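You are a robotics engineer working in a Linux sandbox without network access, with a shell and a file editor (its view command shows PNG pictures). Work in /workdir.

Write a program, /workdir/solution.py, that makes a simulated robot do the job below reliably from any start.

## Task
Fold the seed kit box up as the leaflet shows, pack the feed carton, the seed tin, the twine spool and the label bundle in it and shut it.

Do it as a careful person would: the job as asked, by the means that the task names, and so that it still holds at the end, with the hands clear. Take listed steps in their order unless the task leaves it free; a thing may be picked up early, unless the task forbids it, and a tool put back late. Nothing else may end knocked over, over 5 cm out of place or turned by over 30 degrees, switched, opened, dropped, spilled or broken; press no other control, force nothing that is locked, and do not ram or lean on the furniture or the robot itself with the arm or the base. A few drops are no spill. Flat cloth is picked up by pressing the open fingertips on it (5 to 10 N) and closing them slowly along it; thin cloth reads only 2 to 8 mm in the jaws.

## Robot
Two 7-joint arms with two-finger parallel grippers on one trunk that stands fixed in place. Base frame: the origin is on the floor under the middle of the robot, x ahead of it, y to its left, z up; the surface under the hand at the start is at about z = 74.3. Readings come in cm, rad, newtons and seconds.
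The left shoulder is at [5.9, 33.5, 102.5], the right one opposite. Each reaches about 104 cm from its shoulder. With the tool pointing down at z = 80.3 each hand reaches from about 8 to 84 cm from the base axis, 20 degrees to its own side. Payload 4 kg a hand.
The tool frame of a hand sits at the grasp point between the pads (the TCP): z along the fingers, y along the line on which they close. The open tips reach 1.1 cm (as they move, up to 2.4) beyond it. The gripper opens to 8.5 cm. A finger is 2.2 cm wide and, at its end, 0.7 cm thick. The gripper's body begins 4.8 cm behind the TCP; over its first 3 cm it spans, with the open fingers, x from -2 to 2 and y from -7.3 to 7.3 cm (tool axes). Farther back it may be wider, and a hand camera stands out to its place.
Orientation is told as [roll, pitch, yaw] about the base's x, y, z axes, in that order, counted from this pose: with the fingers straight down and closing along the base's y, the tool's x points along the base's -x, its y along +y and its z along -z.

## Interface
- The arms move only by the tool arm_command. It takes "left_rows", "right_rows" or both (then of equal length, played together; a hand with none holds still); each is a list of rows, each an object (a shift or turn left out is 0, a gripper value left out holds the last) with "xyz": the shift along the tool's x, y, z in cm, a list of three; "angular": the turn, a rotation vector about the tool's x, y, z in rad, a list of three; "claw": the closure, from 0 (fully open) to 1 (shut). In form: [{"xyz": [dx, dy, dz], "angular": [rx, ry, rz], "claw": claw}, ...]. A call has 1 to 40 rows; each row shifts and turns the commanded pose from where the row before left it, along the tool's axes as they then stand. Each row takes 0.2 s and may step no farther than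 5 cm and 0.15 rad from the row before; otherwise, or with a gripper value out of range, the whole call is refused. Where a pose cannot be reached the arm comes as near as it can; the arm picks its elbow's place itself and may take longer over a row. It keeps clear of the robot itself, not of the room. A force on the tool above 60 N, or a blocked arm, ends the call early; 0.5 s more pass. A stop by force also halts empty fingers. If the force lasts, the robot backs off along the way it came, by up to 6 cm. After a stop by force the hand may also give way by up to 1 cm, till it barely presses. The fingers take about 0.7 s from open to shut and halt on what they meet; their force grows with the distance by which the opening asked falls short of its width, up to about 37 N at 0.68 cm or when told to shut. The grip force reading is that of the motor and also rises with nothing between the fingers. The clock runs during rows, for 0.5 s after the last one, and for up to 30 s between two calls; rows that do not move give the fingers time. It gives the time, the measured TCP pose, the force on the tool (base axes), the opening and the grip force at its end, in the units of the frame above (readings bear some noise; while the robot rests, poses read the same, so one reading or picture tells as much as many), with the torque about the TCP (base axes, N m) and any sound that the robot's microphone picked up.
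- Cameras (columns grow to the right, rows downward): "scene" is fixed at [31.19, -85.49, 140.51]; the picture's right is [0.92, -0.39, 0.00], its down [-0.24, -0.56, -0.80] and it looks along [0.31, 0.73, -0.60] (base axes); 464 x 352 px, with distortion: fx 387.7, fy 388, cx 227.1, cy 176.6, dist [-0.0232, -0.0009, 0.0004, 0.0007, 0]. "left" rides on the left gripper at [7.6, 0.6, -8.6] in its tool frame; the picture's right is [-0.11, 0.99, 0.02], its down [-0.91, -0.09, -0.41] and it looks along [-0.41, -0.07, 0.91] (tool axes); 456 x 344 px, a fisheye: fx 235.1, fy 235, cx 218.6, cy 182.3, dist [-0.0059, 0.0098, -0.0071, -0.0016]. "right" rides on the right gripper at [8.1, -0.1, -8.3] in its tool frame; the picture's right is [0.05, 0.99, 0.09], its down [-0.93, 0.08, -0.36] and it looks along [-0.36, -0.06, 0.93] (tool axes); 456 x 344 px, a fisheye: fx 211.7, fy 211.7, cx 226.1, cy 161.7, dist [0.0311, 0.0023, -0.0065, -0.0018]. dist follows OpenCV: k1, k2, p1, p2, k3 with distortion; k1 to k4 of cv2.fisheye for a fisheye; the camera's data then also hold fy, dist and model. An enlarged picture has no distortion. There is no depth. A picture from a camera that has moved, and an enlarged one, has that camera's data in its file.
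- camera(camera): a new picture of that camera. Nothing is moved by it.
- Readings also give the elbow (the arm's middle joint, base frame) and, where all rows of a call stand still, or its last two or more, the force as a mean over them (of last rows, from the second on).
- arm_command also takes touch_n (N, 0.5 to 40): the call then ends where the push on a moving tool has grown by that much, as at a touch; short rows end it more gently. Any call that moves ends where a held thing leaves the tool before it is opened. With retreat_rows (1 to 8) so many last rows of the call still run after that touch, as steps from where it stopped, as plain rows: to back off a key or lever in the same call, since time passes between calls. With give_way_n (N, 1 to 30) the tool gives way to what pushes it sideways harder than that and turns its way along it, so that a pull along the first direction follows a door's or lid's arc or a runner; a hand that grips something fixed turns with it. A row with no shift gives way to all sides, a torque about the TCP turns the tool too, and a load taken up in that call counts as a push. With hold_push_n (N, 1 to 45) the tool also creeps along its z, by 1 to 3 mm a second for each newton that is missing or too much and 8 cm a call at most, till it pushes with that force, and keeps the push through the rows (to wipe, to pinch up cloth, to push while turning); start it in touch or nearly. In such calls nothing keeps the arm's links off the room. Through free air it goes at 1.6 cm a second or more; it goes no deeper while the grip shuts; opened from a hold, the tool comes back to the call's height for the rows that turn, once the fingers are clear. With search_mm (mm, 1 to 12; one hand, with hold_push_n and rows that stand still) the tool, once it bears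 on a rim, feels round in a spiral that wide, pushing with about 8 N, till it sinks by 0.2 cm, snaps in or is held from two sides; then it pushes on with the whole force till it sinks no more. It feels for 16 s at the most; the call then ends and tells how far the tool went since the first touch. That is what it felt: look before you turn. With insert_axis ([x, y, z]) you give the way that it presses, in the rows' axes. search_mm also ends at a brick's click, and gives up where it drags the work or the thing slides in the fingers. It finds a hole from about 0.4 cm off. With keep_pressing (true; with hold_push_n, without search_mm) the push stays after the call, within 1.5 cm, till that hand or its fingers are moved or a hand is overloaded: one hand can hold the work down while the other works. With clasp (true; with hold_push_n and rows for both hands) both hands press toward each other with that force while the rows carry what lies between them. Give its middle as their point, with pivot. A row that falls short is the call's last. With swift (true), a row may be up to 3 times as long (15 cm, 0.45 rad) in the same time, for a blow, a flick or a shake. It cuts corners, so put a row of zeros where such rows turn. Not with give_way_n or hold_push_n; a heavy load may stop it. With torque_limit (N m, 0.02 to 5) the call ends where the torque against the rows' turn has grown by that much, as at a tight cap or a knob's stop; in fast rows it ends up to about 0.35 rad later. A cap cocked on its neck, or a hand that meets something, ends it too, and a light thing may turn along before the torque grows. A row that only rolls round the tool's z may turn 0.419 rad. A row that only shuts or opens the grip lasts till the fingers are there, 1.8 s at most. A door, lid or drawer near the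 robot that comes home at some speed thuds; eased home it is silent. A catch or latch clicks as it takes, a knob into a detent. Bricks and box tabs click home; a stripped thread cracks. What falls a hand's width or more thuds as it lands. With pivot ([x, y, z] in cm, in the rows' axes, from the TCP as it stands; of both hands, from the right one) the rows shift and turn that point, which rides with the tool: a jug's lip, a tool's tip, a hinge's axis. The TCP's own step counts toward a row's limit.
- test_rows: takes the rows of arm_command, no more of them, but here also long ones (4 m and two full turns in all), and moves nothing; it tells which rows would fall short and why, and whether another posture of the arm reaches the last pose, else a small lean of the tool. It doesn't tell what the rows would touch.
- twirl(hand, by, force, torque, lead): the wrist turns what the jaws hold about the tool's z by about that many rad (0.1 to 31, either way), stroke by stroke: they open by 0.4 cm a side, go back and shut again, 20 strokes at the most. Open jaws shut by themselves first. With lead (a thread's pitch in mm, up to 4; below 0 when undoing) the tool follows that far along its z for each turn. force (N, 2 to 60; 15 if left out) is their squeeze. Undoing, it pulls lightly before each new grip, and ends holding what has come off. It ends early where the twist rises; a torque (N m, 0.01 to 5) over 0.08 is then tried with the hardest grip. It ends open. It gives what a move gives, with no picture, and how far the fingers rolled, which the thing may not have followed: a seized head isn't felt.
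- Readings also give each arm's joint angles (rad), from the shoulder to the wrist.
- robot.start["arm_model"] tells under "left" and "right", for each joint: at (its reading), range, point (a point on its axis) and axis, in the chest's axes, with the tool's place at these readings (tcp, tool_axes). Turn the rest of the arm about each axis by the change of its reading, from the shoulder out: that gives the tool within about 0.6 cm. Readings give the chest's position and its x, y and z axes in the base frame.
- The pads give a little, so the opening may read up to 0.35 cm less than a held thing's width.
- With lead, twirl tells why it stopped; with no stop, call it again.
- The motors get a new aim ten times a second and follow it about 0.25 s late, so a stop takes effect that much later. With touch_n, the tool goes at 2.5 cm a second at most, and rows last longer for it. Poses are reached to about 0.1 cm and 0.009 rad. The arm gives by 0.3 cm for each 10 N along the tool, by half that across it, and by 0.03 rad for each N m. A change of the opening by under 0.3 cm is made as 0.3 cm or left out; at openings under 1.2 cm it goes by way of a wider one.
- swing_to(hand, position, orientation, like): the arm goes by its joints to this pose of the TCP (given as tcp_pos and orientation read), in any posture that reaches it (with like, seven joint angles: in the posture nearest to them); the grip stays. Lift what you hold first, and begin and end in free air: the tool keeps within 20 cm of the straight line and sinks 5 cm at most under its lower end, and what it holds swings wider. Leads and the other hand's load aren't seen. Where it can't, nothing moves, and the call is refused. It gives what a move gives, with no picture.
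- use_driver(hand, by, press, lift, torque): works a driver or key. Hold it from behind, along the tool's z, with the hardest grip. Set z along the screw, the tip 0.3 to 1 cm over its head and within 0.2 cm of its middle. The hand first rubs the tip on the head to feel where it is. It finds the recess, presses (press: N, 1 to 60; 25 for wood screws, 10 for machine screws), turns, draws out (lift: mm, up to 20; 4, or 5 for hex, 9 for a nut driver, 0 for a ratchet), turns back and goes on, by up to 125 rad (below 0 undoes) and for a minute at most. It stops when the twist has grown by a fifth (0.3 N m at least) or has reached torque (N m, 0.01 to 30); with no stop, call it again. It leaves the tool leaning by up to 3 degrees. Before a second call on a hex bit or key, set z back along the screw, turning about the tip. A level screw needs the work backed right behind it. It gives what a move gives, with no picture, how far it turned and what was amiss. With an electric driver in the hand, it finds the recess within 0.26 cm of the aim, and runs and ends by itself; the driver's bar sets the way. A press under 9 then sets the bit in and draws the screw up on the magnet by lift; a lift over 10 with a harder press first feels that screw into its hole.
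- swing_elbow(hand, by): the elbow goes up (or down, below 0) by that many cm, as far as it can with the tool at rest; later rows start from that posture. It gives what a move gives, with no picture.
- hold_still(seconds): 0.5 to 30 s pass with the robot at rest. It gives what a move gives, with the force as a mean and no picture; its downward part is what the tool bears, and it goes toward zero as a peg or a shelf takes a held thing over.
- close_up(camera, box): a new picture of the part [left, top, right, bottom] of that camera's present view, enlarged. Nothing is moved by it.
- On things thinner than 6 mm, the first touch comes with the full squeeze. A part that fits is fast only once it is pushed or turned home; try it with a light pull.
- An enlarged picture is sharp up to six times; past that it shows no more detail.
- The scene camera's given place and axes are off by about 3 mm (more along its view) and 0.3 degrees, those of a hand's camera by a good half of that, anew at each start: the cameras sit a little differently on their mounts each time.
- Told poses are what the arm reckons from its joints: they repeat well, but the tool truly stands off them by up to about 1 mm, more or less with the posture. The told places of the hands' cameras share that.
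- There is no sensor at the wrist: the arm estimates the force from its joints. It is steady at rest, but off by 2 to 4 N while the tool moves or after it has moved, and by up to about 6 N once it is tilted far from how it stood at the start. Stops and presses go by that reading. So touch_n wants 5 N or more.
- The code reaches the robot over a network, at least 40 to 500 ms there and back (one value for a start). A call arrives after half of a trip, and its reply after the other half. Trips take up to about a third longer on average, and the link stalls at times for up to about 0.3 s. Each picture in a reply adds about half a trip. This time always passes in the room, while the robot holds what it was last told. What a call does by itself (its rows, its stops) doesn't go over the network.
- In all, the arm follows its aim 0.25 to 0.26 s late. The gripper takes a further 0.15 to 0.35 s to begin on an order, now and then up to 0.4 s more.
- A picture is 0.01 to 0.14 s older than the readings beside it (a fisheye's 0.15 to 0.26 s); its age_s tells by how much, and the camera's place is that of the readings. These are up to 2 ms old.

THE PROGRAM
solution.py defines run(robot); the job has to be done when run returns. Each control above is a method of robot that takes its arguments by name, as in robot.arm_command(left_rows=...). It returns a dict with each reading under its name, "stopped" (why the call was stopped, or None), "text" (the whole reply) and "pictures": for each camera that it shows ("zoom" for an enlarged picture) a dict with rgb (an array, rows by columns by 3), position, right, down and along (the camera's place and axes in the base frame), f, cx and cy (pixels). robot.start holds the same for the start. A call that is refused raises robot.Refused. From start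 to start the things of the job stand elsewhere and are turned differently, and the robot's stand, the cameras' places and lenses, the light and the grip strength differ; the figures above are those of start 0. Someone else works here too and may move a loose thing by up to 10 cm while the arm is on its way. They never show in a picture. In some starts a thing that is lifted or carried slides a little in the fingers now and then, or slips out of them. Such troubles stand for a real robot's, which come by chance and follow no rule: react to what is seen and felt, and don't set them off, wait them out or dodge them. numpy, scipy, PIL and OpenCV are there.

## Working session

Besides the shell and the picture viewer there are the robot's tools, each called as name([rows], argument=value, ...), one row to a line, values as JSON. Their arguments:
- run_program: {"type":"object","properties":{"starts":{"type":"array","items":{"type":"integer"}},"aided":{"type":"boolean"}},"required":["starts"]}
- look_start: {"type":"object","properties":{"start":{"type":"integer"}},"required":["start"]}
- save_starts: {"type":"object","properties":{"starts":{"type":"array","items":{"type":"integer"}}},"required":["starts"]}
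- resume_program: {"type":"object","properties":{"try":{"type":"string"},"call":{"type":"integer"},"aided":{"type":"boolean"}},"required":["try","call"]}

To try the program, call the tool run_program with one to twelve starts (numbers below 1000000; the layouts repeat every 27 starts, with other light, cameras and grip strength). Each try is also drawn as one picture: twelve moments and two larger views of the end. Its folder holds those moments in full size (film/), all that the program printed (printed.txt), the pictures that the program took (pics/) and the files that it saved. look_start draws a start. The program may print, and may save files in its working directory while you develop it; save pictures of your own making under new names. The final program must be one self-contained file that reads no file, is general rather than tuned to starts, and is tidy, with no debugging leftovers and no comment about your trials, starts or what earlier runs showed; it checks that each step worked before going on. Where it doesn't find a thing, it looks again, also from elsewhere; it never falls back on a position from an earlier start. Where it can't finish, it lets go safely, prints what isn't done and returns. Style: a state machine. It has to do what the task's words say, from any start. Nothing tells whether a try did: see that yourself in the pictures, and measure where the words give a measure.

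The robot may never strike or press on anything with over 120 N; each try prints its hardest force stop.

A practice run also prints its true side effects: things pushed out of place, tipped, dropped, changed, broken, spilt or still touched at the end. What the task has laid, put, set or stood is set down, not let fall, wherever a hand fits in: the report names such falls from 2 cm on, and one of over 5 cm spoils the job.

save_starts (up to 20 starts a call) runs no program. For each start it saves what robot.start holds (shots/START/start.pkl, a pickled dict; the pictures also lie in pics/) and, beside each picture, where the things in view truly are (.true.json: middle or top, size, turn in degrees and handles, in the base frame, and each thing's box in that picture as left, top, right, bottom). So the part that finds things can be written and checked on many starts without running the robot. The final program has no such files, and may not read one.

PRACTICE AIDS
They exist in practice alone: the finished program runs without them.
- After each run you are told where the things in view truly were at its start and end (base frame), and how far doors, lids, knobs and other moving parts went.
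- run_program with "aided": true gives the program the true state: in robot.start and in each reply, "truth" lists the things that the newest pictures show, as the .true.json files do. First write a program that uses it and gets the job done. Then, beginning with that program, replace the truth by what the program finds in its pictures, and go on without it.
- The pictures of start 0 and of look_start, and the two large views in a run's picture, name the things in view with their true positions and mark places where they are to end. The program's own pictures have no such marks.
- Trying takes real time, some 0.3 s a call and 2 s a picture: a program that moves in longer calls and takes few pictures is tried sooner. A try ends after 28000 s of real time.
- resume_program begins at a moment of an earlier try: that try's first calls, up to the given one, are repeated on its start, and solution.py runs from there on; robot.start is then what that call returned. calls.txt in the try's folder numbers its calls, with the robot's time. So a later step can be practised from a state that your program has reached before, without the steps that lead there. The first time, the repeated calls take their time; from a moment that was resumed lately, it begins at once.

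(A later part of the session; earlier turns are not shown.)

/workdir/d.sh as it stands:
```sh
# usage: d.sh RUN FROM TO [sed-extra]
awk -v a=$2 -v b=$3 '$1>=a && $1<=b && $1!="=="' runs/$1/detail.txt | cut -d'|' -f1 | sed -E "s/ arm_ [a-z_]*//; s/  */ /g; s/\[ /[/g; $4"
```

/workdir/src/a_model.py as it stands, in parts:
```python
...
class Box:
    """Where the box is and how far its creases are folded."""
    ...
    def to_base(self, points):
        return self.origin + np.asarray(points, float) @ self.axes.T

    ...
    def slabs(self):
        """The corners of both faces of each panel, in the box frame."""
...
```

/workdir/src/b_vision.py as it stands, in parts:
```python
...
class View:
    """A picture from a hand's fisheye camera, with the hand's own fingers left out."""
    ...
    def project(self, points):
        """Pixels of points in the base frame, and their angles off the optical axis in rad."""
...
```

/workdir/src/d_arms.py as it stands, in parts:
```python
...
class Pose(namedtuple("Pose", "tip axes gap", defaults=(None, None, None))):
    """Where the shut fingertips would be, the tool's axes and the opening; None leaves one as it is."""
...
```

run_program(starts=[1,3,4,6,9,11,12,14], aided=true)

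```text
start 1: the program ran to its end; ended at 831 s after 332 calls; force stops 0; side effects: none; picture: runs/051_start1/film.png
truly, at the start (base frame, cm): seed kit box middle [56.3, 8.7, 74.5], turned -173.0 degrees; feed carton middle [58.1, 37.9, 75.3], turned 33.0 degrees; seed kit box inside top [56.4, 8.5, 74.6], turned -173.0 degrees; seed tin middle [61.1, -38.5, 75.3], turned -33.0 degrees; twine spool middle [45.7, 38.2, 75.4], turned -115.0 degrees; label bundle middle [44.4, -30.8, 75.2], turned -94.0 degrees; seed kit box wall top middle [54.8, 22.4, 74.5], turned to -0.0 degrees (shut 90.0, open 0.0); seed kit box inner wall middle [54.4, 25.3, 74.5], turned to -0.0 degrees (shut 90.0, open 0.0); seed kit box front wall middle [55.1, 19.5, 74.5], turned to -0.0 degrees (shut 90.0, open 0.0); seed kit box right lid wing middle [47.6, -13.9, 74.5], turned to 0.0 degrees (shut 90.0, open 0.0); seed kit box right front ear middle [42.9, 18.0, 74.5], turned to -0.0 degrees (shut 90.0, open 0.0); seed kit box lid middle [58.8, -12.3, 74.5], turned to 0.0 degrees (shut 90.0, open 0.0); seed kit box lid flap middle [59.9, -22.1, 74.5], turned to 0.0 degrees (shut 90.0, open 0.0); seed kit box right back ear middle [45.3, -3.4, 74.5], turned to 0.0 degrees (shut 90.0, open 0.0); seed kit box right side middle [44.1, 7.3, 74.5], turned to 0.0 degrees (shut 90.0, open 0.0); seed kit box back wall middle [57.6, -2.1, 74.5], turned to -0.0 degrees (shut 90.0, open 0.0)
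truly, at the end (base frame, cm): seed kit box inside top [49.0, 3.0, 74.6], turned 180.0 degrees; seed kit box wall top middle [49.0, 11.0, 79.8], turned to 85.9 degrees (shut 90.0, open 0.0); seed kit box lid middle [49.0, 2.4, 79.8], turned to 92.4 degrees (shut 90.0, open 0.0); seed kit box lid flap middle [49.0, 10.1, 77.6], turned to 87.4 degrees (shut 90.0, open 0.0); seed kit box inner wall middle [49.0, 10.6, 77.2], turned to 93.3 degrees (shut 90.0, open 0.0); seed kit box front wall middle [49.0, 11.3, 77.2], turned to 89.5 degrees (shut 90.0, open 0.0); seed kit box left lid wing middle [58.2, 2.7, 77.7], turned to 88.8 degrees (shut 90.0, open 0.0); seed kit box right lid wing middle [39.8, 2.8, 77.7], turned to 89.3 degrees (shut 90.0, open 0.0); seed kit box left side middle [58.7, 3.1, 77.2], turned to 89.3 degrees (shut 90.0, open 0.0); seed kit box right side middle [39.3, 3.2, 77.2], turned to 89.3 degrees (shut 90.0, open 0.0); seed kit box back wall middle [49.0, -5.1, 77.2], turned to 87.6 degrees (shut 90.0, open 0.0); gold coleus nursery pot middle [39.6, -51.9, 80.5], turned -166.0 degrees; leaflet middle [86.9, -10.0, 87.6], turned -102.0 degrees; purple petunia nursery pot middle [65.4, -54.4, 80.5], turned -57.0 degrees
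truly, parts that move: seed kit box wall top turns from 90 (shut) to 0 (open) degrees: -0 at the start, -0 to 98 on the way, 85.9 at the end; seed kit box inner wall turns from 90 (shut) to 0 (open) degrees: -0 at the start, -0 to 109.4 on the way, 93.3 at the end; seed kit box front wall turns from 90 (shut) to 0 (open) degrees: -0 at the start, -0 to 90.6 on the way, 89.5 at the end; seed kit box right lid wing turns from 90 (shut) to 0 (open) degrees: 0 at the start, 0 to 150.2 on the way, 89.3 at the end; seed kit box right front ear turns from 90 (shut) to 0 (open) degrees: -0 at the start, -0.9 to 140 on the way, 89.6 at the end; seed kit box lid turns from 90 (shut) to 0 (open) degrees: 0 at the start, -1.8 to 92.4 on the way, 92.4 at the end; seed kit box lid flap turns from 90 (shut) to 0 (open) degrees: 0 at the start, -26 to 102.2 on the way, 87.4 at the end; seed kit box right back ear turns from 90 (shut) to 0 (open) degrees: 0 at the start, 0 to 152.5 on the way, 89.7 at the end
  TEXT 31 slide:1005 left hand out of reach, approached as far as the arm can: row 14 (row 14: the arm would meet the other arm; short by 0.7 cm and 0.017 rad)
30-31 slide err [-0.03  0.05] 0.3 t0 q1.00 
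Trying to draw the blank to the table's edge: an arm fell short.
  TEXT 80 fold_near_side:1067 stopped in row 4 (right hand): the held thing left the tool; the commanded pose is now the measured one
The box is folded, packed and shut.
box [49.03  3.14 74.36] 90.00833776819891 edge [ 0.06 33.1 ] feed c [ 1.9 -0.3  1.2] seed t [-0.1  5.8  1.2] twine  [-0.3 -5.6  1.3] label  [-5.4  0.   1.1]

start 3: the program ran to its end; ended at 843 s after 347 calls; force stops 0; side effects: none; picture: runs/051_start3/film.png
truly, at the start (base frame, cm): seed kit box middle [60.1, -9.2, 75.0], turned 137.0 degrees; feed carton middle [67.7, 28.9, 75.9], turned 22.0 degrees; seed kit box inside top [59.9, -9.3, 75.2], turned 137.0 degrees; seed tin middle [56.1, -43.8, 75.9], turned -30.0 degrees; twine spool middle [53.4, 20.6, 75.9], turned 114.0 degrees; label bundle middle [75.3, -34.7, 75.7], turned -149.0 degrees; seed kit box lid middle [45.6, -24.6, 75.0], turned to -0.0 degrees (shut 90.0, open 0.0); seed kit box back wall middle [52.6, -17.1, 75.0], turned to -0.0 degrees (shut 90.0, open 0.0); seed kit box left lid wing middle [53.5, -32.5, 75.0], turned to 0.0 degrees (shut 90.0, open 0.0); seed kit box lid flap middle [38.8, -31.7, 75.0], turned to 0.0 degrees (shut 90.0, open 0.0); seed kit box right front ear middle [58.5, 7.1, 75.0], turned to -0.0 degrees (shut 90.0, open 0.0); seed kit box left back ear middle [61.6, -25.4, 75.0], turned to 0.0 degrees (shut 90.0, open 0.0); seed kit box right lid wing middle [37.1, -17.1, 75.0], turned to 0.0 degrees (shut 90.0, open 0.0); seed kit box right back ear middle [43.7, -8.6, 75.0], turned to 0.0 degrees (shut 90.0, open 0.0); seed kit box right side middle [51.1, -0.7, 75.0], turned to 0.0 degrees (shut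 90.0, open 0.0); seed kit box left side middle [69.0, -17.6, 75.0], turned to 0.0 degrees (shut 90.0, open 0.0)
truly, at the end (base frame, cm): seed kit box inside top [52.9, 3.0, 75.2], turned -180.0 degrees; seed kit box wall top middle [52.9, 11.1, 80.4], turned to 86.4 degrees (shut 90.0, open 0.0); seed kit box lid middle [52.9, 2.7, 80.3], turned to 90.4 degrees (shut 90.0, open 0.0); seed kit box lid flap middle [52.9, 10.3, 78.1], turned to 89.7 degrees (shut 90.0, open 0.0); seed kit box inner wall middle [52.9, 10.7, 77.8], turned to 92.8 degrees (shut 90.0, open 0.0); seed kit box front wall middle [52.9, 11.4, 77.7], turned to 89.5 degrees (shut 90.0, open 0.0); seed kit box left front ear middle [59.6, 11.1, 77.7], turned to 89.6 degrees (shut 90.0, open 0.0); seed kit box right lid wing middle [43.7, 3.0, 78.3], turned to 88.9 degrees (shut 90.0, open 0.0); seed kit box left lid wing middle [62.1, 3.0, 78.3], turned to 88.7 degrees (shut 90.0, open 0.0); seed kit box right side middle [43.2, 3.2, 77.7], turned to 89.2 degrees (shut 90.0, open 0.0); seed kit box left side middle [62.6, 3.2, 77.7], turned to 89.2 degrees (shut 90.0, open 0.0); seed kit box back wall middle [52.9, -5.0, 77.7], turned to 89.6 degrees (shut 90.0, open 0.0); leaflet middle [91.4, -7.1, 88.1], turned -84.0 degrees; gold coleus nursery pot middle [69.0, 49.0, 81.0], turned -45.0 degrees
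truly, parts that move: seed kit box lid turns from 90 (shut) to 0 (open) degrees: -0 at the start, -3.7 to 90.4 on the way, 90.4 at the end; seed kit box back wall turns from 90 (shut) to 0 (open) degrees: -0 at the start, -2.4 to 90.5 on the way, 89.6 at the end; seed kit box left lid wing turns from 90 (shut) to 0 (open) degrees: 0 at the start, 0 to 149.3 on the way, 88.7 at the end; seed kit box lid flap turns from 90 (shut) to 0 (open) degrees: 0 at the start, -32.3 to 107.5 on the way, 89.7 at the end; seed kit box right front ear turns from 90 (shut) to 0 (open) degrees: -0 at the start, -1.7 to 140.3 on the way, 89.6 at the end; seed kit box left back ear turns from 90 (shut) to 0 (open) degrees: 0 at the start, -20.4 to 151.4 on the way, 89.6 at the end; seed kit box right lid wing turns from 90 (shut) to 0 (open) degrees: 0 at the start, -1.5 to 149.5 on the way, 88.9 at the end; seed kit box right back ear turns from 90 (shut) to 0 (open) degrees: 0 at the start, 0 to 152.1 on the way, 89.6 at the end
226-232 pack err [-0.1  -0.02] -0.2 t0 q1.00 Ls89 Rs89 Lfe90 Rfe90 Lbe89 Rbe89 F90 T86 I93 B-2 Flap57 Lw89 Rw89
Trying to pack the things: the fingers have missed the feed carton.
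The box is folded, packed and shut.
box [52.88  3.29 74.89] 90.49616418731647 edge [ 0.07 40.3 ] feed c [ 1.8 -0.1  1.3] seed t [0.2 5.7 1.3] twine  [ 0.1 -5.9  1.3] label  [-5.2 -0.1  1.1]

start 4: the program ran to its end; ended at 833 s after 321 calls; force stops 0; side effects: none; picture: runs/051_start4/film.png
truly, at the start (base frame, cm): seed kit box middle [52.9, -1.0, 73.9], turned -159.0 degrees; feed carton middle [61.7, -39.9, 74.8], turned -141.0 degrees; seed kit box inside top [52.9, -1.2, 74.0], turned -159.0 degrees; seed tin middle [59.7, 31.7, 74.7], turned -40.0 degrees; twine spool middle [70.4, 22.2, 74.7], turned -143.0 degrees; label bundle middle [54.3, -52.1, 74.5], turned -135.0 degrees; seed kit box front wall middle [49.0, 9.1, 73.9], turned to -0.0 degrees (shut 90.0, open 0.0); seed kit box wall top middle [47.9, 11.9, 73.9], turned to -0.0 degrees (shut 90.0, open 0.0); seed kit box inner wall middle [46.9, 14.6, 73.9], turned to -0.0 degrees (shut 90.0, open 0.0); seed kit box left front ear middle [60.5, 13.4, 73.9], turned to -0.0 degrees (shut 90.0, open 0.0); seed kit box left side middle [64.4, 3.4, 73.9], turned to 0.0 degrees (shut 90.0, open 0.0); seed kit box right front ear middle [37.5, 4.6, 73.9], turned to -0.0 degrees (shut 90.0, open 0.0); seed kit box right lid wing middle [50.0, -25.1, 73.9], turned to 0.0 degrees (shut 90.0, open 0.0); seed kit box right back ear middle [45.2, -15.4, 73.9], turned to 0.0 degrees (shut 90.0, open 0.0); seed kit box right side middle [41.4, -5.4, 73.9], turned to 0.0 degrees (shut 90.0, open 0.0); seed kit box lid middle [60.4, -20.7, 73.9], turned to 0.0 degrees (shut 90.0, open 0.0)
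truly, at the end (base frame, cm): seed kit box inside top [51.1, 3.2, 74.0], turned -180.0 degrees; seed kit box wall top middle [51.1, 11.3, 79.2], turned to 85.9 degrees (shut 90.0, open 0.0); seed kit box lid middle [51.1, 2.7, 79.1], turned to 92.2 degrees (shut 90.0, open 0.0); seed kit box lid flap middle [51.1, 10.5, 76.9], turned to 87.6 degrees (shut 90.0, open 0.0); seed kit box inner wall middle [51.1, 10.9, 76.6], turned to 93.3 degrees (shut 90.0, open 0.0); seed kit box front wall middle [51.1, 11.6, 76.6], turned to 89.5 degrees (shut 90.0, open 0.0); seed kit box right lid wing middle [41.9, 3.0, 77.1], turned to 89.7 degrees (shut 90.0, open 0.0); seed kit box left lid wing middle [60.4, 3.1, 77.1], turned to 88.8 degrees (shut 90.0, open 0.0); seed kit box right side middle [41.4, 3.4, 76.6], turned to 89.3 degrees (shut 90.0, open 0.0); seed kit box left side middle [60.8, 3.4, 76.6], turned to 89.3 degrees (shut 90.0, open 0.0); seed kit box back wall middle [51.1, -4.8, 76.6], turned to 88.2 degrees (shut 90.0, open 0.0); leaflet middle [86.9, -16.0, 87.0], turned -106.0 degrees
truly, parts that move: seed kit box front wall turns from 90 (shut) to 0 (open) degrees: -0 at the start, -0 to 90.6 on the way, 89.5 at the end; seed kit box wall top turns from 90 (shut) to 0 (open) degrees: -0 at the start, -0 to 97.8 on the way, 85.9 at the end; seed kit box inner wall turns from 90 (shut) to 0 (open) degrees: -0 at the start, -0 to 108.5 on the way, 93.3 at the end; seed kit box left front ear turns from 90 (shut) to 0 (open) degrees: -0 at the start, -18.9 to 140.5 on the way, 89.6 at the end; seed kit box left side turns from 90 (shut) to 0 (open) degrees: 0 at the start, 0 to 144.5 on the way, 89.3 at the end; seed kit box right front ear turns from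 90 (shut) to 0 (open) degrees: -0 at the start, -0.8 to 140.3 on the way, 89.6 at the end; seed kit box right lid wing turns from 90 (shut) to 0 (open) degrees: 0 at the start, 0 to 150.8 on the way, 89.7 at the end; seed kit box right back ear turns from 90 (shut) to 0 (open) degrees: 0 at the start, -0.2 to 152.1 on the way, 89.5 at the end
The box is folded, packed and shut.
box [51.04  3.45 73.75] 90.25298970768142 edge [ 0.05 38.9 ] feed c [ 2.  -0.4  1.3] seed t [-0.   5.8  1.2] twine  [-0.1 -5.8  1.2] label  [-5.2  0.2  1. ]

start 6: the program ran to its end; ended at 899 s after 342 calls; force stops 0; side effects: none; picture: runs/051_start6/film.png
truly, at the start (base frame, cm): seed kit box middle [52.1, -2.1, 74.6], turned -169.0 degrees; feed carton middle [53.5, -50.4, 75.4], turned -178.0 degrees; seed kit box inside top [52.1, -2.2, 74.8], turned -169.0 degrees; seed tin middle [58.5, 21.1, 75.5], turned 11.0 degrees; twine spool middle [41.5, 28.2, 75.5], turned -4.0 degrees; label bundle middle [39.7, -46.5, 75.3], turned 116.0 degrees; seed kit box lid flap middle [58.3, -32.4, 74.6], turned to 0.0 degrees (shut 90.0, open 0.0); seed kit box inner wall middle [48.8, 14.4, 74.6], turned to -0.0 degrees (shut 90.0, open 0.0); seed kit box wall top middle [49.4, 11.5, 74.6], turned to -0.0 degrees (shut 90.0, open 0.0); seed kit box front wall middle [50.0, 8.6, 74.6], turned to -0.0 degrees (shut 90.0, open 0.0); seed kit box lid middle [56.3, -22.8, 74.6], turned to 0.0 degrees (shut 90.0, open 0.0); seed kit box right lid wing middle [45.4, -25.3, 74.6], turned to 0.0 degrees (shut 90.0, open 0.0); seed kit box left front ear middle [62.0, 10.9, 74.6], turned to -0.0 degrees (shut 90.0, open 0.0); seed kit box right front ear middle [37.9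, 6.0, 74.6], turned to -0.0 degrees (shut 90.0, open 0.0); seed kit box left lid wing middle [67.4, -20.9, 74.6], turned to 0.0 degrees (shut 90.0, open 0.0); seed kit box left side middle [64.2, 0.4, 74.6], turned to 0.0 degrees (shut 90.0, open 0.0)
truly, at the end (base frame, cm): seed kit box inside top [49.1, 3.0, 74.8], turned -180.0 degrees; seed kit box wall top middle [49.0, 11.0, 79.9], turned to 86.0 degrees (shut 90.0, open 0.0); seed kit box lid middle [49.1, 2.6, 80.0], turned to 91.1 degrees (shut 90.0, open 0.0); seed kit box lid flap middle [49.0, 10.2, 77.8], turned to 88.8 degrees (shut 90.0, open 0.0); seed kit box inner wall middle [49.0, 10.6, 77.4], turned to 93.2 degrees (shut 90.0, open 0.0); seed kit box front wall middle [49.0, 11.4, 77.3], turned to 89.5 degrees (shut 90.0, open 0.0); seed kit box left front ear middle [55.8, 11.1, 77.3], turned to 89.6 degrees (shut 90.0, open 0.0); seed kit box right lid wing middle [39.9, 2.8, 77.9], turned to 89.7 degrees (shut 90.0, open 0.0); seed kit box left lid wing middle [58.3, 3.0, 77.9], turned to 89.1 degrees (shut 90.0, open 0.0); seed kit box right side middle [39.4, 3.1, 77.3], turned to 89.2 degrees (shut 90.0, open 0.0); seed kit box left side middle [58.8, 3.2, 77.3], turned to 89.2 degrees (shut 90.0, open 0.0); seed kit box back wall middle [49.1, -5.0, 77.3], turned to 88.7 degrees (shut 90.0, open 0.0); leaflet middle [82.2, -7.9, 87.7], turned -95.0 degrees
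truly, parts that move: seed kit box lid flap turns from 90 (shut) to 0 (open) degrees: 0 at the start, -25.7 to 104 on the way, 88.8 at the end; seed kit box inner wall turns from 90 (shut) to 0 (open) degrees: -0 at the start, -0 to 109.1 on the way, 93.2 at the end; seed kit box wall top turns from 90 (shut) to 0 (open) degrees: -0 at the start, -0 to 98.1 on the way, 86 at the end; seed kit box front wall turns from 90 (shut) to 0 (open) degrees: -0 at the start, -0 to 90.6 on the way, 89.5 at the end; seed kit box lid turns from 90 (shut) to 0 (open) degrees: 0 at the start, -2 to 91.1 on the way, 91.1 at the end; seed kit box right lid wing turns from 90 (shut) to 0 (open) degrees: 0 at the start, 0 to 150.6 on the way, 89.7 at the end; seed kit box left front ear turns from 90 (shut) to 0 (open) degrees: -0 at the start, -20.5 to 139.8 on the way, 89.6 at the end; seed kit box right front ear turns from 90 (shut) to 0 (open) degrees: -0 at the start, -1 to 140.4 on the way, 89.6 at the end
246-252 pack err [-0.01 -0.04] -0.6 t0 q1.00 Ls89 Rs89 Lfe90 Rfe90 Lbe90 Rbe90 F90 T86 I93 B37 Lid-1 Flap57 Lw89 Rw90
Trying to pack the things: the fingers have missed the seed tin.
The box is folded, packed and shut.
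box [49.02  3.17 74.54] 90.60609019178027 edge [ 0.08 31.1 ] feed c [ 1.9 -0.4  1.2] seed t [-0.1  5.7  1.3] twine  [ 0.2 -5.9  1.3] label  [-5.3 -0.   1.1]

start 9: the program ran to its end; ended at 903 s after 311 calls; force stops 0; side effects: none; picture: runs/051_start9/film.png
truly, at the start (base frame, cm): seed kit box middle [58.1, -5.0, 73.5], turned 178.0 degrees; feed carton middle [69.4, 33.7, 74.4], turned -6.0 degrees; seed kit box inside top [58.1, -5.2, 73.6], turned 178.0 degrees; seed tin middle [57.1, -56.3, 74.3], turned 136.0 degrees; twine spool middle [77.1, 20.3, 74.3], turned -133.0 degrees; label bundle middle [74.9, -44.2, 74.2], turned 136.0 degrees; seed kit box inner wall middle [58.7, 11.7, 73.5], turned to -0.0 degrees (shut 90.0, open 0.0); seed kit box wall top middle [58.6, 8.8, 73.5], turned to -0.0 degrees (shut 90.0, open 0.0); seed kit box right front ear middle [46.2, 6.2, 73.5], turned to -0.0 degrees (shut 90.0, open 0.0); seed kit box front wall middle [58.5, 5.8, 73.5], turned to -0.0 degrees (shut 90.0, open 0.0); seed kit box right lid wing middle [46.1, -26.0, 73.5], turned to 0.0 degrees (shut 90.0, open 0.0); seed kit box lid middle [57.3, -26.1, 73.5], turned to 0.0 degrees (shut 90.0, open 0.0); seed kit box right back ear middle [45.4, -15.3, 73.5], turned to 0.0 degrees (shut 90.0, open 0.0); seed kit box back wall middle [57.7, -15.8, 73.5], turned to -0.0 degrees (shut 90.0, open 0.0); seed kit box lid flap middle [57.0, -36.0, 73.5], turned to 0.0 degrees (shut 90.0, open 0.0); seed kit box right side middle [45.8, -4.6, 73.5], turned to 0.0 degrees (shut 90.0, open 0.0)
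truly, at the end (base frame, cm): seed kit box inside top [55.1, 3.0, 73.6], turned 180.0 degrees; seed kit box wall top middle [55.1, 11.1, 78.8], turned to 85.7 degrees (shut 90.0, open 0.0); seed kit box lid middle [55.1, 2.7, 78.8], turned to 90.3 degrees (shut 90.0, open 0.0); seed kit box lid flap middle [55.1, 10.3, 76.5], turned to 89.8 degrees (shut 90.0, open 0.0); seed kit box inner wall middle [55.1, 10.7, 76.2], turned to 93.5 degrees (shut 90.0, open 0.0); seed kit box front wall middle [55.1, 11.4, 76.2], turned to 89.5 degrees (shut 90.0, open 0.0); seed kit box right lid wing middle [45.9, 3.1, 76.7], turned to 89.5 degrees (shut 90.0, open 0.0); seed kit box left lid wing middle [64.3, 3.0, 76.7], turned to 89.2 degrees (shut 90.0, open 0.0); seed kit box right side middle [45.4, 3.3, 76.2], turned to 89.2 degrees (shut 90.0, open 0.0); seed kit box left side middle [64.8, 3.2, 76.2], turned to 89.2 degrees (shut 90.0, open 0.0); seed kit box back wall middle [55.0, -5.0, 76.2], turned to 89.9 degrees (shut 90.0, open 0.0)
truly, parts that move: seed kit box inner wall turns from 90 (shut) to 0 (open) degrees: -0 at the start, -0 to 108.7 on the way, 93.5 at the end; seed kit box wall top turns from 90 (shut) to 0 (open) degrees: -0 at the start, -0 to 97.8 on the way, 85.7 at the end; seed kit box right front ear turns from 90 (shut) to 0 (open) degrees: -0 at the start, -1.1 to 140.4 on the way, 89.6 at the end; seed kit box front wall turns from 90 (shut) to 0 (open) degrees: -0 at the start, -0 to 90.6 on the way, 89.5 at the end; seed kit box right lid wing turns from 90 (shut) to 0 (open) degrees: 0 at the start, -0.2 to 150.4 on the way, 89.5 at the end; seed kit box lid turns from 90 (shut) to 0 (open) degrees: 0 at the start, -1.6 to 90.3 on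 the way, 90.3 at the end; seed kit box right back ear turns from 90 (shut) to 0 (open) degrees: 0 at the start, -0.2 to 152.5 on the way, 89.6 at the end; seed kit box back wall turns from 90 (shut) to 0 (open) degrees: -0 at the start, -2.3 to 90.5 on the way, 89.9 at the end
The box is folded, packed and shut.
box [54.92  3.36 73.34] 89.69049402317141 edge [ 0.05 42.8 ] feed c [ 2.  -0.3  1.4] seed t [-0.1  5.4  1.3] twine  [ 0.3 -5.9  1.3] label  [-5.4 -0.1  1.2]

start 11: the program ran to its end; ended at 915 s after 310 calls; force stops 0; side effects: none; picture: runs/051_start11/film.png
truly, at the start (base frame, cm): seed kit box middle [56.3, 3.1, 73.4], turned -142.0 degrees; feed carton middle [65.6, -42.3, 74.3], turned 97.0 degrees; seed kit box inside top [56.4, 2.9, 73.5], turned -142.0 degrees; seed tin middle [45.3, 32.3, 74.2], turned -161.0 degrees; twine spool middle [64.9, 27.8, 74.2], turned 109.0 degrees; label bundle middle [55.1, -40.5, 74.0], turned -164.0 degrees; seed kit box right back ear middle [53.1, -13.0, 73.4], turned to 0.0 degrees (shut 90.0, open 0.0); seed kit box right lid wing middle [60.5, -20.8, 73.4], turned to 0.0 degrees (shut 90.0, open 0.0); seed kit box right side middle [46.5, -4.5, 73.4], turned to 0.0 degrees (shut 90.0, open 0.0); seed kit box inner wall middle [46.0, 16.3, 73.4], turned to -0.0 degrees (shut 90.0, open 0.0); seed kit box wall top middle [47.8, 14.0, 73.4], turned to -0.0 degrees (shut 90.0, open 0.0); seed kit box back wall middle [62.9, -5.5, 73.4], turned to -0.0 degrees (shut 90.0, open 0.0); seed kit box lid middle [69.2, -13.7, 73.4], turned to 0.0 degrees (shut 90.0, open 0.0); seed kit box left front ear middle [59.5, 19.1, 73.4], turned to -0.0 degrees (shut 90.0, open 0.0);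 seed kit box front wall middle [49.7, 11.6, 73.4], turned to -0.0 degrees (shut 90.0, open 0.0); seed kit box lid flap middle [75.2, -21.5, 73.4], turned to 0.0 degrees (shut 90.0, open 0.0)
truly, at the end (base frame, cm): seed kit box inside top [49.0, 3.1, 73.5], turned -180.0 degrees; seed kit box wall top middle [49.0, 11.2, 78.7], turned to 86.4 degrees (shut 90.0, open 0.0); seed kit box lid middle [49.0, 2.6, 78.7], turned to 92.1 degrees (shut 90.0, open 0.0); seed kit box inner wall middle [49.0, 10.8, 76.1], turned to 92.9 degrees (shut 90.0, open 0.0); seed kit box front wall middle [49.0, 11.5, 76.1], turned to 89.5 degrees (shut 90.0, open 0.0); seed kit box left lid wing middle [58.2, 3.0, 76.7], turned to 89.6 degrees (shut 90.0, open 0.0); seed kit box right lid wing middle [39.8, 2.9, 76.7], turned to 90.2 degrees (shut 90.0, open 0.0); seed kit box left side middle [58.7, 3.3, 76.1], turned to 89.2 degrees (shut 90.0, open 0.0); seed kit box right side middle [39.3, 3.3, 76.1], turned to 89.2 degrees (shut 90.0, open 0.0); seed kit box back wall middle [49.0, -5.0, 76.1], turned to 87.6 degrees (shut 90.0, open 0.0); measuring jug middle [50.2, -60.8, 80.5], turned 98.0 degrees
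truly, parts that move: seed kit box right back ear turns from 90 (shut) to 0 (open) degrees: 0 at the start, -0.5 to 151.8 on the way, 89.9 at the end; seed kit box right lid wing turns from 90 (shut) to 0 (open) degrees: 0 at the start, 0 to 151.4 on the way, 90.2 at the end; seed kit box right side turns from 90 (shut) to 0 (open) degrees: 0 at the start, -4.4 to 133.5 on the way, 89.2 at the end; seed kit box inner wall turns from 90 (shut) to 0 (open) degrees: -0 at the start, -0 to 108.1 on the way, 92.9 at the end; seed kit box wall top turns from 90 (shut) to 0 (open) degrees: -0 at the start, -0 to 97.6 on the way, 86.4 at the end; seed kit box back wall turns from 90 (shut) to 0 (open) degrees: -0 at the start, -2.4 to 90.5 on the way, 87.6 at the end; seed kit box lid turns from 90 (shut) to 0 (open) degrees: 0 at the start, -3 to 92.1 on the way, 92.1 at the end; seed kit box left front ear turns from 90 (shut) to 0 (open) degrees: -0 at the start, -21.4 to 140.1 on the way, 89.6 at the end
The box is folded, packed and shut.
box [48.92  3.41 73.31] 90.0121888579153 edge [-0.03 35.3 ] feed c [ 2.2 -0.5  1.3] seed t [-0.   5.8  1.2] twine  [-0.1 -5.7  1.2] label  [-5.3 -0.2  1. ]

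start 12: the program ran to its end; ended at 717 s after 264 calls; force stops 0; side effects: kit box hangs over the edge; picture: runs/051_start12/film.png
truly, at the start (base frame, cm): seed kit box middle [65.5, 4.6, 75.0], turned 165.0 degrees; feed carton middle [67.0, -35.1, 75.9], turned 129.0 degrees; seed kit box inside top [65.5, 4.4, 75.2], turned 165.0 degrees; seed tin middle [54.4, -35.3, 75.8], turned -40.0 degrees; twine spool middle [59.0, 31.4, 75.9], turned 104.0 degrees; label bundle middle [80.5, 28.4, 75.7], turned 45.0 degrees; seed kit box right lid wing middle [49.1, -13.3, 75.0], turned to 0.0 degrees (shut 90.0, open 0.0); seed kit box right front ear middle [56.4, 18.1, 75.0], turned to -0.0 degrees (shut 90.0, open 0.0); seed kit box lid middle [60.1, -15.9, 75.0], turned to 0.0 degrees (shut 90.0, open 0.0); seed kit box lid flap middle [57.5, -25.4, 75.0], turned to 0.0 degrees (shut 90.0, open 0.0); seed kit box right side middle [53.6, 7.7, 75.0], turned to 0.0 degrees (shut 90.0, open 0.0); seed kit box right back ear middle [50.9, -2.7, 75.0], turned to 0.0 degrees (shut 90.0, open 0.0); seed kit box back wall middle [62.7, -5.9, 75.0], turned to -0.0 degrees (shut 90.0, open 0.0); seed kit box wall top middle [69.1, 17.9, 75.0], turned to -0.0 degrees (shut 90.0, open 0.0); seed kit box left lid wing middle [70.8, -19.1, 75.0], turned to 0.0 degrees (shut 90.0, open 0.0); seed kit box front wall middle [68.3, 15.0, 75.0], turned to -0.0 degrees (shut 90.0, open 0.0)
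truly, at the end (base frame, cm): seed kit box middle [48.1, 2.7, 75.0], turned 164.0 degrees; feed carton middle [67.3, -37.2, 75.9], turned 129.0 degrees; seed kit box inside top [48.1, 2.5, 75.2], turned 164.0 degrees; seed tin middle [54.4, -35.3, 75.8], turned -40.0 degrees; twine spool middle [59.0, 31.4, 75.9], turned 104.0 degrees; label bundle middle [80.5, 28.4, 75.7], turned 45.0 degrees; seed kit box left lid wing middle [52.2, -17.6, 83.8], turned to 81.8 degrees (shut 90.0, open 0.0); seed kit box wall top middle [50.3, 10.2, 80.4], turned to 85.1 degrees (shut 90.0, open 0.0); seed kit box lid flap middle [40.5, -24.0, 86.6], turned to -12.2 degrees (shut 90.0, open 0.0); seed kit box inner wall middle [50.2, 9.9, 77.8], turned to 94.1 degrees (shut 90.0, open 0.0); seed kit box front wall middle [50.4, 10.5, 77.7], turned to 89.5 degrees (shut 90.0, open 0.0); seed kit box lid middle [42.8, -15.7, 81.9], turned to -1.9 degrees (shut 90.0, open 0.0); seed kit box right side middle [38.8, 5.3, 77.7], turned to 89.0 degrees (shut 90.0, open 0.0); seed kit box left side middle [57.4, 0.0, 77.7], turned to 89.0 degrees (shut 90.0, open 0.0); seed kit box right back ear middle [39.4, -3.0, 77.7], turned to 89.8 degrees (shut 90.0, open 0.0); seed kit box left back ear middle [52.4, -6.7, 77.7], turned to 89.5 degrees (shut 90.0, open 0.0)
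truly, parts that move: seed kit box right lid wing turns from 90 (shut) to 0 (open) degrees: 0 at the start, -0.3 to 149.8 on the way, 89.1 at the end; seed kit box right front ear turns from 90 (shut) to 0 (open) degrees: -0 at the start, -1.4 to 140.1 on the way, 89.6 at the end; seed kit box lid turns from 90 (shut) to 0 (open) degrees: 0 at the start, -1.9 to 11.7 on the way, -1.9 at the end; seed kit box lid flap turns from 90 (shut) to 0 (open) degrees: 0 at the start, -25.5 to 0.6 on the way, -12.2 at the end; seed kit box right side turns from 90 (shut) to 0 (open) degrees: 0 at the start, -6.1 to 133.9 on the way, 89 at the end; seed kit box right back ear turns from 90 (shut) to 0 (open) degrees: 0 at the start, 0 to 152.5 on the way, 89.8 at the end; seed kit box back wall turns from 90 (shut) to 0 (open) degrees: -0 at the start, -2.4 to 10.8 on the way, -2.4 at the end; seed kit box wall top turns from 90 (shut) to 0 (open) degrees: -0 at the start, -0 to 98.1 on the way, 85.1 at the end
  TEXT 67 fold_near_side:1067 stopped in row 6 (right hand): the held thing left the tool; the commanded pose is now the measured one
180-207 fold_wings err [-0.15 -0.23] 0.4 t0 q0.92 Ls89 Rs89 Lfe90 Rfe90 Lbe90 Rbe90 F90 T86 I94 B-2 Lid-1 Flap-12 Lw89 Rw89
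Trying to fold the lid's wings: the fold has not held.
219-224 fold_wings err [-0.26 -0.18] 0.0 t0 q0.97 Ls89 Rs89 Lfe90 Rfe90 Lbe90 Rbe90 F90 T86 I94 B-2 Lid-1 Flap-12 Lw82 Rw89
Trying to fold the lid's wings: the fingers do not hold the card.
236-241 fold_wings err [-0.26 -0.18] 0.0 t0 q0.93 Ls89 Rs89 Lfe90 Rfe90 Lbe90 Rbe90 F90 T86 I95 B-2 Lid-2 Flap-12 Lw82 Rw89
Trying to fold the lid's wings: the fingers do not hold the card.
253-258 fold_wings err [-0.36 -0.21] 0.0 t0 q0.95 Ls89 Rs89 Lfe90 Rfe90 Lbe90 Rbe90 F90 T86 I95 B-2 Lid-2 Flap-12 Lw82 Rw89
Trying to fold the lid's wings: the fingers do not hold the card.
Not done: fold the lid's wings; fold the lid's flap; pack the things; shut the lid
Not packed: feed carton, seed tin, twine spool, label bundle
box [48.    3.   74.91] 74 edge [-0.02 43.4 ] feed c [-33.3 -29.6   1. ] seed t [-35.1 -16.7   0.9] twine  [30.3 -2.7  1. ] label  [ 33.4 -24.2   0.8]

start 14: the program ran to its end; ended at 838 s after 334 calls; force stops 0; side effects: none; picture: runs/051_start14/film.png
truly, at the start (base frame, cm): seed kit box middle [63.6, -3.4, 73.4], turned 170.0 degrees; feed carton middle [70.5, 32.0, 74.2], turned 78.0 degrees; seed kit box inside top [63.6, -3.5, 73.5], turned 170.0 degrees; seed tin middle [54.2, -41.7, 74.1], turned 147.0 degrees; twine spool middle [53.5, 23.9, 74.2], turned -6.0 degrees; label bundle middle [69.7, -50.8, 74.0], turned 25.0 degrees; seed kit box right lid wing middle [48.8, -22.6, 73.4], turned to 0.0 degrees (shut 90.0, open 0.0); seed kit box right front ear middle [53.3, 9.3, 73.4], turned to -0.0 degrees (shut 90.0, open 0.0); seed kit box lid middle [59.9, -24.2, 73.4], turned to 0.0 degrees (shut 90.0, open 0.0); seed kit box right back ear middle [49.6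, -11.9, 73.4], turned to 0.0 degrees (shut 90.0, open 0.0); seed kit box lid flap middle [58.3, -33.9, 73.4], turned to 0.0 degrees (shut 90.0, open 0.0); seed kit box inner wall middle [66.5, 13.1, 73.4], turned to -0.0 degrees (shut 90.0, open 0.0); seed kit box back wall middle [61.7, -14.0, 73.4], turned to -0.0 degrees (shut 90.0, open 0.0); seed kit box wall top middle [66.0, 10.2, 73.4], turned to -0.0 degrees (shut 90.0, open 0.0); seed kit box front wall middle [65.4, 7.3, 73.4], turned to -0.0 degrees (shut 90.0, open 0.0); seed kit box right side middle [51.4, -1.3, 73.4], turned to 0.0 degrees (shut 90.0, open 0.0)
truly, at the end (base frame, cm): seed kit box inside top [56.1, 3.4, 73.5], turned -179.0 degrees; seed kit box wall top middle [56.0, 11.4, 78.7], turned to 86.2 degrees (shut 90.0, open 0.0); seed kit box lid middle [56.1, 2.8, 78.7], turned to 92.1 degrees (shut 90.0, open 0.0); seed kit box lid flap middle [56.0, 10.6, 76.5], turned to 87.6 degrees (shut 90.0, open 0.0); seed kit box inner wall middle [56.0, 11.0, 76.1], turned to 93.0 degrees (shut 90.0, open 0.0); seed kit box front wall middle [56.0, 11.7, 76.0], turned to 89.5 degrees (shut 90.0, open 0.0); seed kit box right lid wing middle [46.9, 3.0, 76.7], turned to 89.2 degrees (shut 90.0, open 0.0); seed kit box left lid wing middle [65.3, 3.3, 76.7], turned to 89.1 degrees (shut 90.0, open 0.0); seed kit box right side middle [46.4, 3.4, 76.0], turned to 89.3 degrees (shut 90.0, open 0.0); seed kit box left side middle [65.8, 3.7, 76.0], turned to 89.3 degrees (shut 90.0, open 0.0); seed kit box back wall middle [56.2, -4.7, 76.0], turned to 87.6 degrees (shut 90.0, open 0.0)
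truly, parts that move: seed kit box right lid wing turns from 90 (shut) to 0 (open) degrees: 0 at the start, -0.1 to 150.3 on the way, 89.2 at the end; seed kit box right front ear turns from 90 (shut) to 0 (open) degrees: -0 at the start, -0.7 to 139.7 on the way, 89.6 at the end; seed kit box lid turns from 90 (shut) to 0 (open) degrees: 0 at the start, -2.6 to 92.1 on the way, 92.1 at the end; seed kit box right back ear turns from 90 (shut) to 0 (open) degrees: 0 at the start, -0.1 to 152 on the way, 89.5 at the end; seed kit box lid flap turns from 90 (shut) to 0 (open) degrees: 0 at the start, -31.4 to 102.6 on the way, 87.6 at the end; seed kit box inner wall turns from 90 (shut) to 0 (open) degrees: -0 at the start, -0 to 108.8 on the way, 93 at the end; seed kit box back wall turns from 90 (shut) to 0 (open) degrees: -0 at the start, -2.4 to 90.5 on the way, 87.6 at the end; seed kit box wall top turns from 90 (shut) to 0 (open) degrees: -0 at the start, -0 to 98 on the way, 86.2 at the end
  TEXT 31 slide:1005 left hand out of reach, approached as far as the arm can: row 14 (row 14: the arm would meet the other arm; short by 1.7 cm and 0.017 rad)
30-31 slide err [-0.01 -0.06] -0.1 t0 q0.99 
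Trying to draw the blank to the table's edge: an arm fell short.
The box is folded, packed and shut.
box [56.    3.59 73.24] 90.86702672377989 edge [ 0.02 43.9 ] feed c [ 2.  -0.1  1.3] seed t [-0.1  5.5  1.2] twine  [ 0.  -5.8  1.3] label  [-5.4 -0.3  1.1]
```

```bash
cd /workdir; cat > vv.py <<'E'
# saved views of a run: load(run) -> list of views with .n .T .box
from tv import *
def load(run):
    vs=[]
    for n,h,pic,pose,T,m,t,b in pickle.load(open(f'runs/{run}/views.pkl','rb')):
        v=View(h,pic,Pose(*pose),m,t);v.n,v.T,v.box=n,T,b and Box(*b);vs.append(v)
    return vs
def draw(v,box=None,s=1.4):
    im=cv2.resize(v.picture['rgb'][...,::-1],None,fx=s,fy=s).copy()
    for slab in (box or v.box).slabs().values():
        q=(box or v.box).to_base(slab[1]);q=np.concatenate([np.linspace(q[i-1],q[i],8) for i in range(len(q))])
        cv2.polylines(im,[np.int32((v.project(q)[0]+.5)*s)],1,(0,0,255),1)
    return im
if __name__=='__main__':
    vs=[v for v in load(sys.argv[1]) if int(sys.argv[2])<=v.n<=int(sys.argv[3])];print([v.n for v in vs])
    cv2.imwrite('v/m.png',np.hstack([draw(v) for v in vs]))
E
python3 vv.py 051_start12 200 207; ./d.sh 051_start12 220 224 's/Ls.* B/B/'; grep -E "^(30|31|4[34]) " runs/051_start1/detail.txt runs/051_start14/detail.txt -h| sed 's/  */ /g'; ./d.sh 051_start3 227 232 's/err.*//'; python3 - <<'E'
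from vv import *
for r,n in (('051_start3','feed carton'),('051_start6','seed tin')):
    last=None
    for v in load(r):
        c=v.T.get(n,{}).get('centre')
        if c!=last: print(r,v.n,c);last=c
E
```

```text
[203, 204]
220:1184 l [7.6 -0. 2.5] F[0 1 1] w3.37 g0 r [-22.1 -0.1 24.1] F[3 1 1] w8.51 g0 err [-0.14 -0.23] 0.6 t0 B-2 Lid-1 Flap-12 Lw89 Rw89 
221:1184 l [7.6 -0.1 2.6] F[-1 0 1] w0.95 g44 r [-22.1 -0.1 24.1] F[3 1 1] w8.51 g0 err [-0.21 -0.11] 0.6 t0 B-2 Lid-1 Flap-12 Lw89 Rw89 
222:1188 l [7.7 -0.2 2.6] F[0 2 -1] w0.95 g44 r [-18.2 -14.1 24.1] F[3 2 1] w8.51 g0 err [-0.14 -0.25] 0.0 t1 B-2 Lid-1 Flap-12 Lw89 Rw89 
223:1191 l [7.6 -0.2 2.6] F[0 2 -1] w0.95 g44 r [-20.4 -11.7 12.5] F[1 0 1] w8.51 g0 err [-0.26 -0.18] 0.0 t0 B-2 Lid-1 Flap-12 Lw89 Rw89 
224:1192 l [7.6 -0.2 2.6] F[0 1 0] w0.95 g44 r [-20.4 -11.7 12.5] F[1 0 0] w0.0 g35 err [-0.26 -0.18] 0.0 t0 B-2 Lid-1 Flap-12 Lw82 Rw89 
30 swin make_room:983 l [ 9. 0. 22.] F[-1 1 1] w8.48 g0 r [-22. 0. 24.] F[-1 2 0] w8.51 g0 err [-0.04 0.1 ] 0.4 t0 | [ 10 32 -12 76 6 74 -29] [ 13 38 -15 61 10 82 -20]
31 arm_ slide:1005 l [-13.3 12.4 14.7] F[-2 2 2] w0.0 g24 r [-16.1 -12.6 14.7] F[ 0 1 -2] w0.0 g28 err [-0.03 0.05] 0.3 t0 | [ 41 40 -7 74 5 67 -73] [ 19 62 -17 30 15 86 -39]
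43 swin l [ 9. -0.1 21.9] F[-1 1 0] w8.51 g0 r [-22.1 -0. 23.9] F[ 1 0 -3] w8.51 g0 err [-0.03 0.05] 0.3 t0 | [ 10 32 -12 75 6 74 -28] [ 14 38 -14 61 8 82 -19]
44 arm_ slide:1005 l [-15.6 13.6 0.8] F[-2 3 1] w0.0 g27 r [-15.6 -13.6 0.6] F[-2 1 0] w0.0 g27 err [-0.04 0.05] 0.3 t0 | [ 43 51 -6 79 6 50 -78] [ 17 76 -33 27 32 81 -44]
30 swin make_room:983 l [ 9. 0. 22.] F[ 1 -2 -1] w8.51 g0 r [-22.1 0. 24. ] F[-1 -1 1] w8.51 g0 err [ 0.03 -0.02] -0.0 t0 | [ 22 54 -10 34 8 93 -17] [ 7 34 -1 68 1 78 -18]
31 arm_ slide:1005 l [-12.5 12. 15.1] F[ 0 -1 1] w0.0 g30 r [-16.1 -12.7 14.7] F[-2 1 0] w0.0 g34 err [-0.01 -0.06] -0.1 t0 | [ 44 52 -6 50 5 78 -57] [ 6 62 -14 31 13 88 -42]
43 swin l [ 9.1 0.1 22. ] F[ 0 -3 1] w8.51 g0 r [-22. -0. 23.9] F[ 0 -1 1] w8.51 g0 err [-0.01 -0.06] -0.1 t0 | [ 22 53 -9 36 7 91 -18] [ 1 35 -13 68 7 78 -23]
44 arm_ slide:1005 l [-15.6 13.5 0.8] F[ 1 -3 1] w0.0 g34 r [-15.6 -13.6 0.7] F[0 0 1] w0.0 g34 err [-0. -0.03] -0.0 t0 | [ 27 87 -92 56 89 93 -94] [ 6 71 -13 38 12 72 -44]
227:1226 l [25.7 -8.9 12. ] F[-1 -1 0] w8.47 g0 r [-34.8 9.1 24.1] F[0 0 -1] w8.52 g0 
229:1226 l [25.6 -14.8 5.2] F[-1 0 -1] w7.27 g0 r [-34.8 9.1 24.1] F[0 0 0] w8.52 g0 
230:1226 l [25.7 -14.8 0.2] F[0 0 -1] w7.27 g0 r [-34.8 9.1 24.1] F[0 0 0] w8.52 g0 
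231:1226 l [25.7 -14.8 0.2] F[0 0 -1] w4.68 g0 r [-34.8 9.1 24.1] F[0 0 0] w8.52 g0 
232:1226 l [25.7 -14.8 0.2] F[0 0 0] w4.27 g0 r [-34.8 9.1 24.1] F[0 0 0] w8.52 g0 
051_start3 1 [67.7, 28.9, 75.9]
051_start3 240 [74.1, 35.1, 75.9]
051_start3 265 [53.1, 4.7, 76.2]
051_start3 343 [53.0, 5.1, 76.2]
051_start6 1 [58.5, 21.1, 75.5]
051_start6 26 [64.3, 23.2, 75.5]
051_start6 260 [69.9, 30.7, 75.5]
051_start6 279 [43.3, 2.7, 75.8]
051_start6 338 [43.3, 3.0, 75.8]
```

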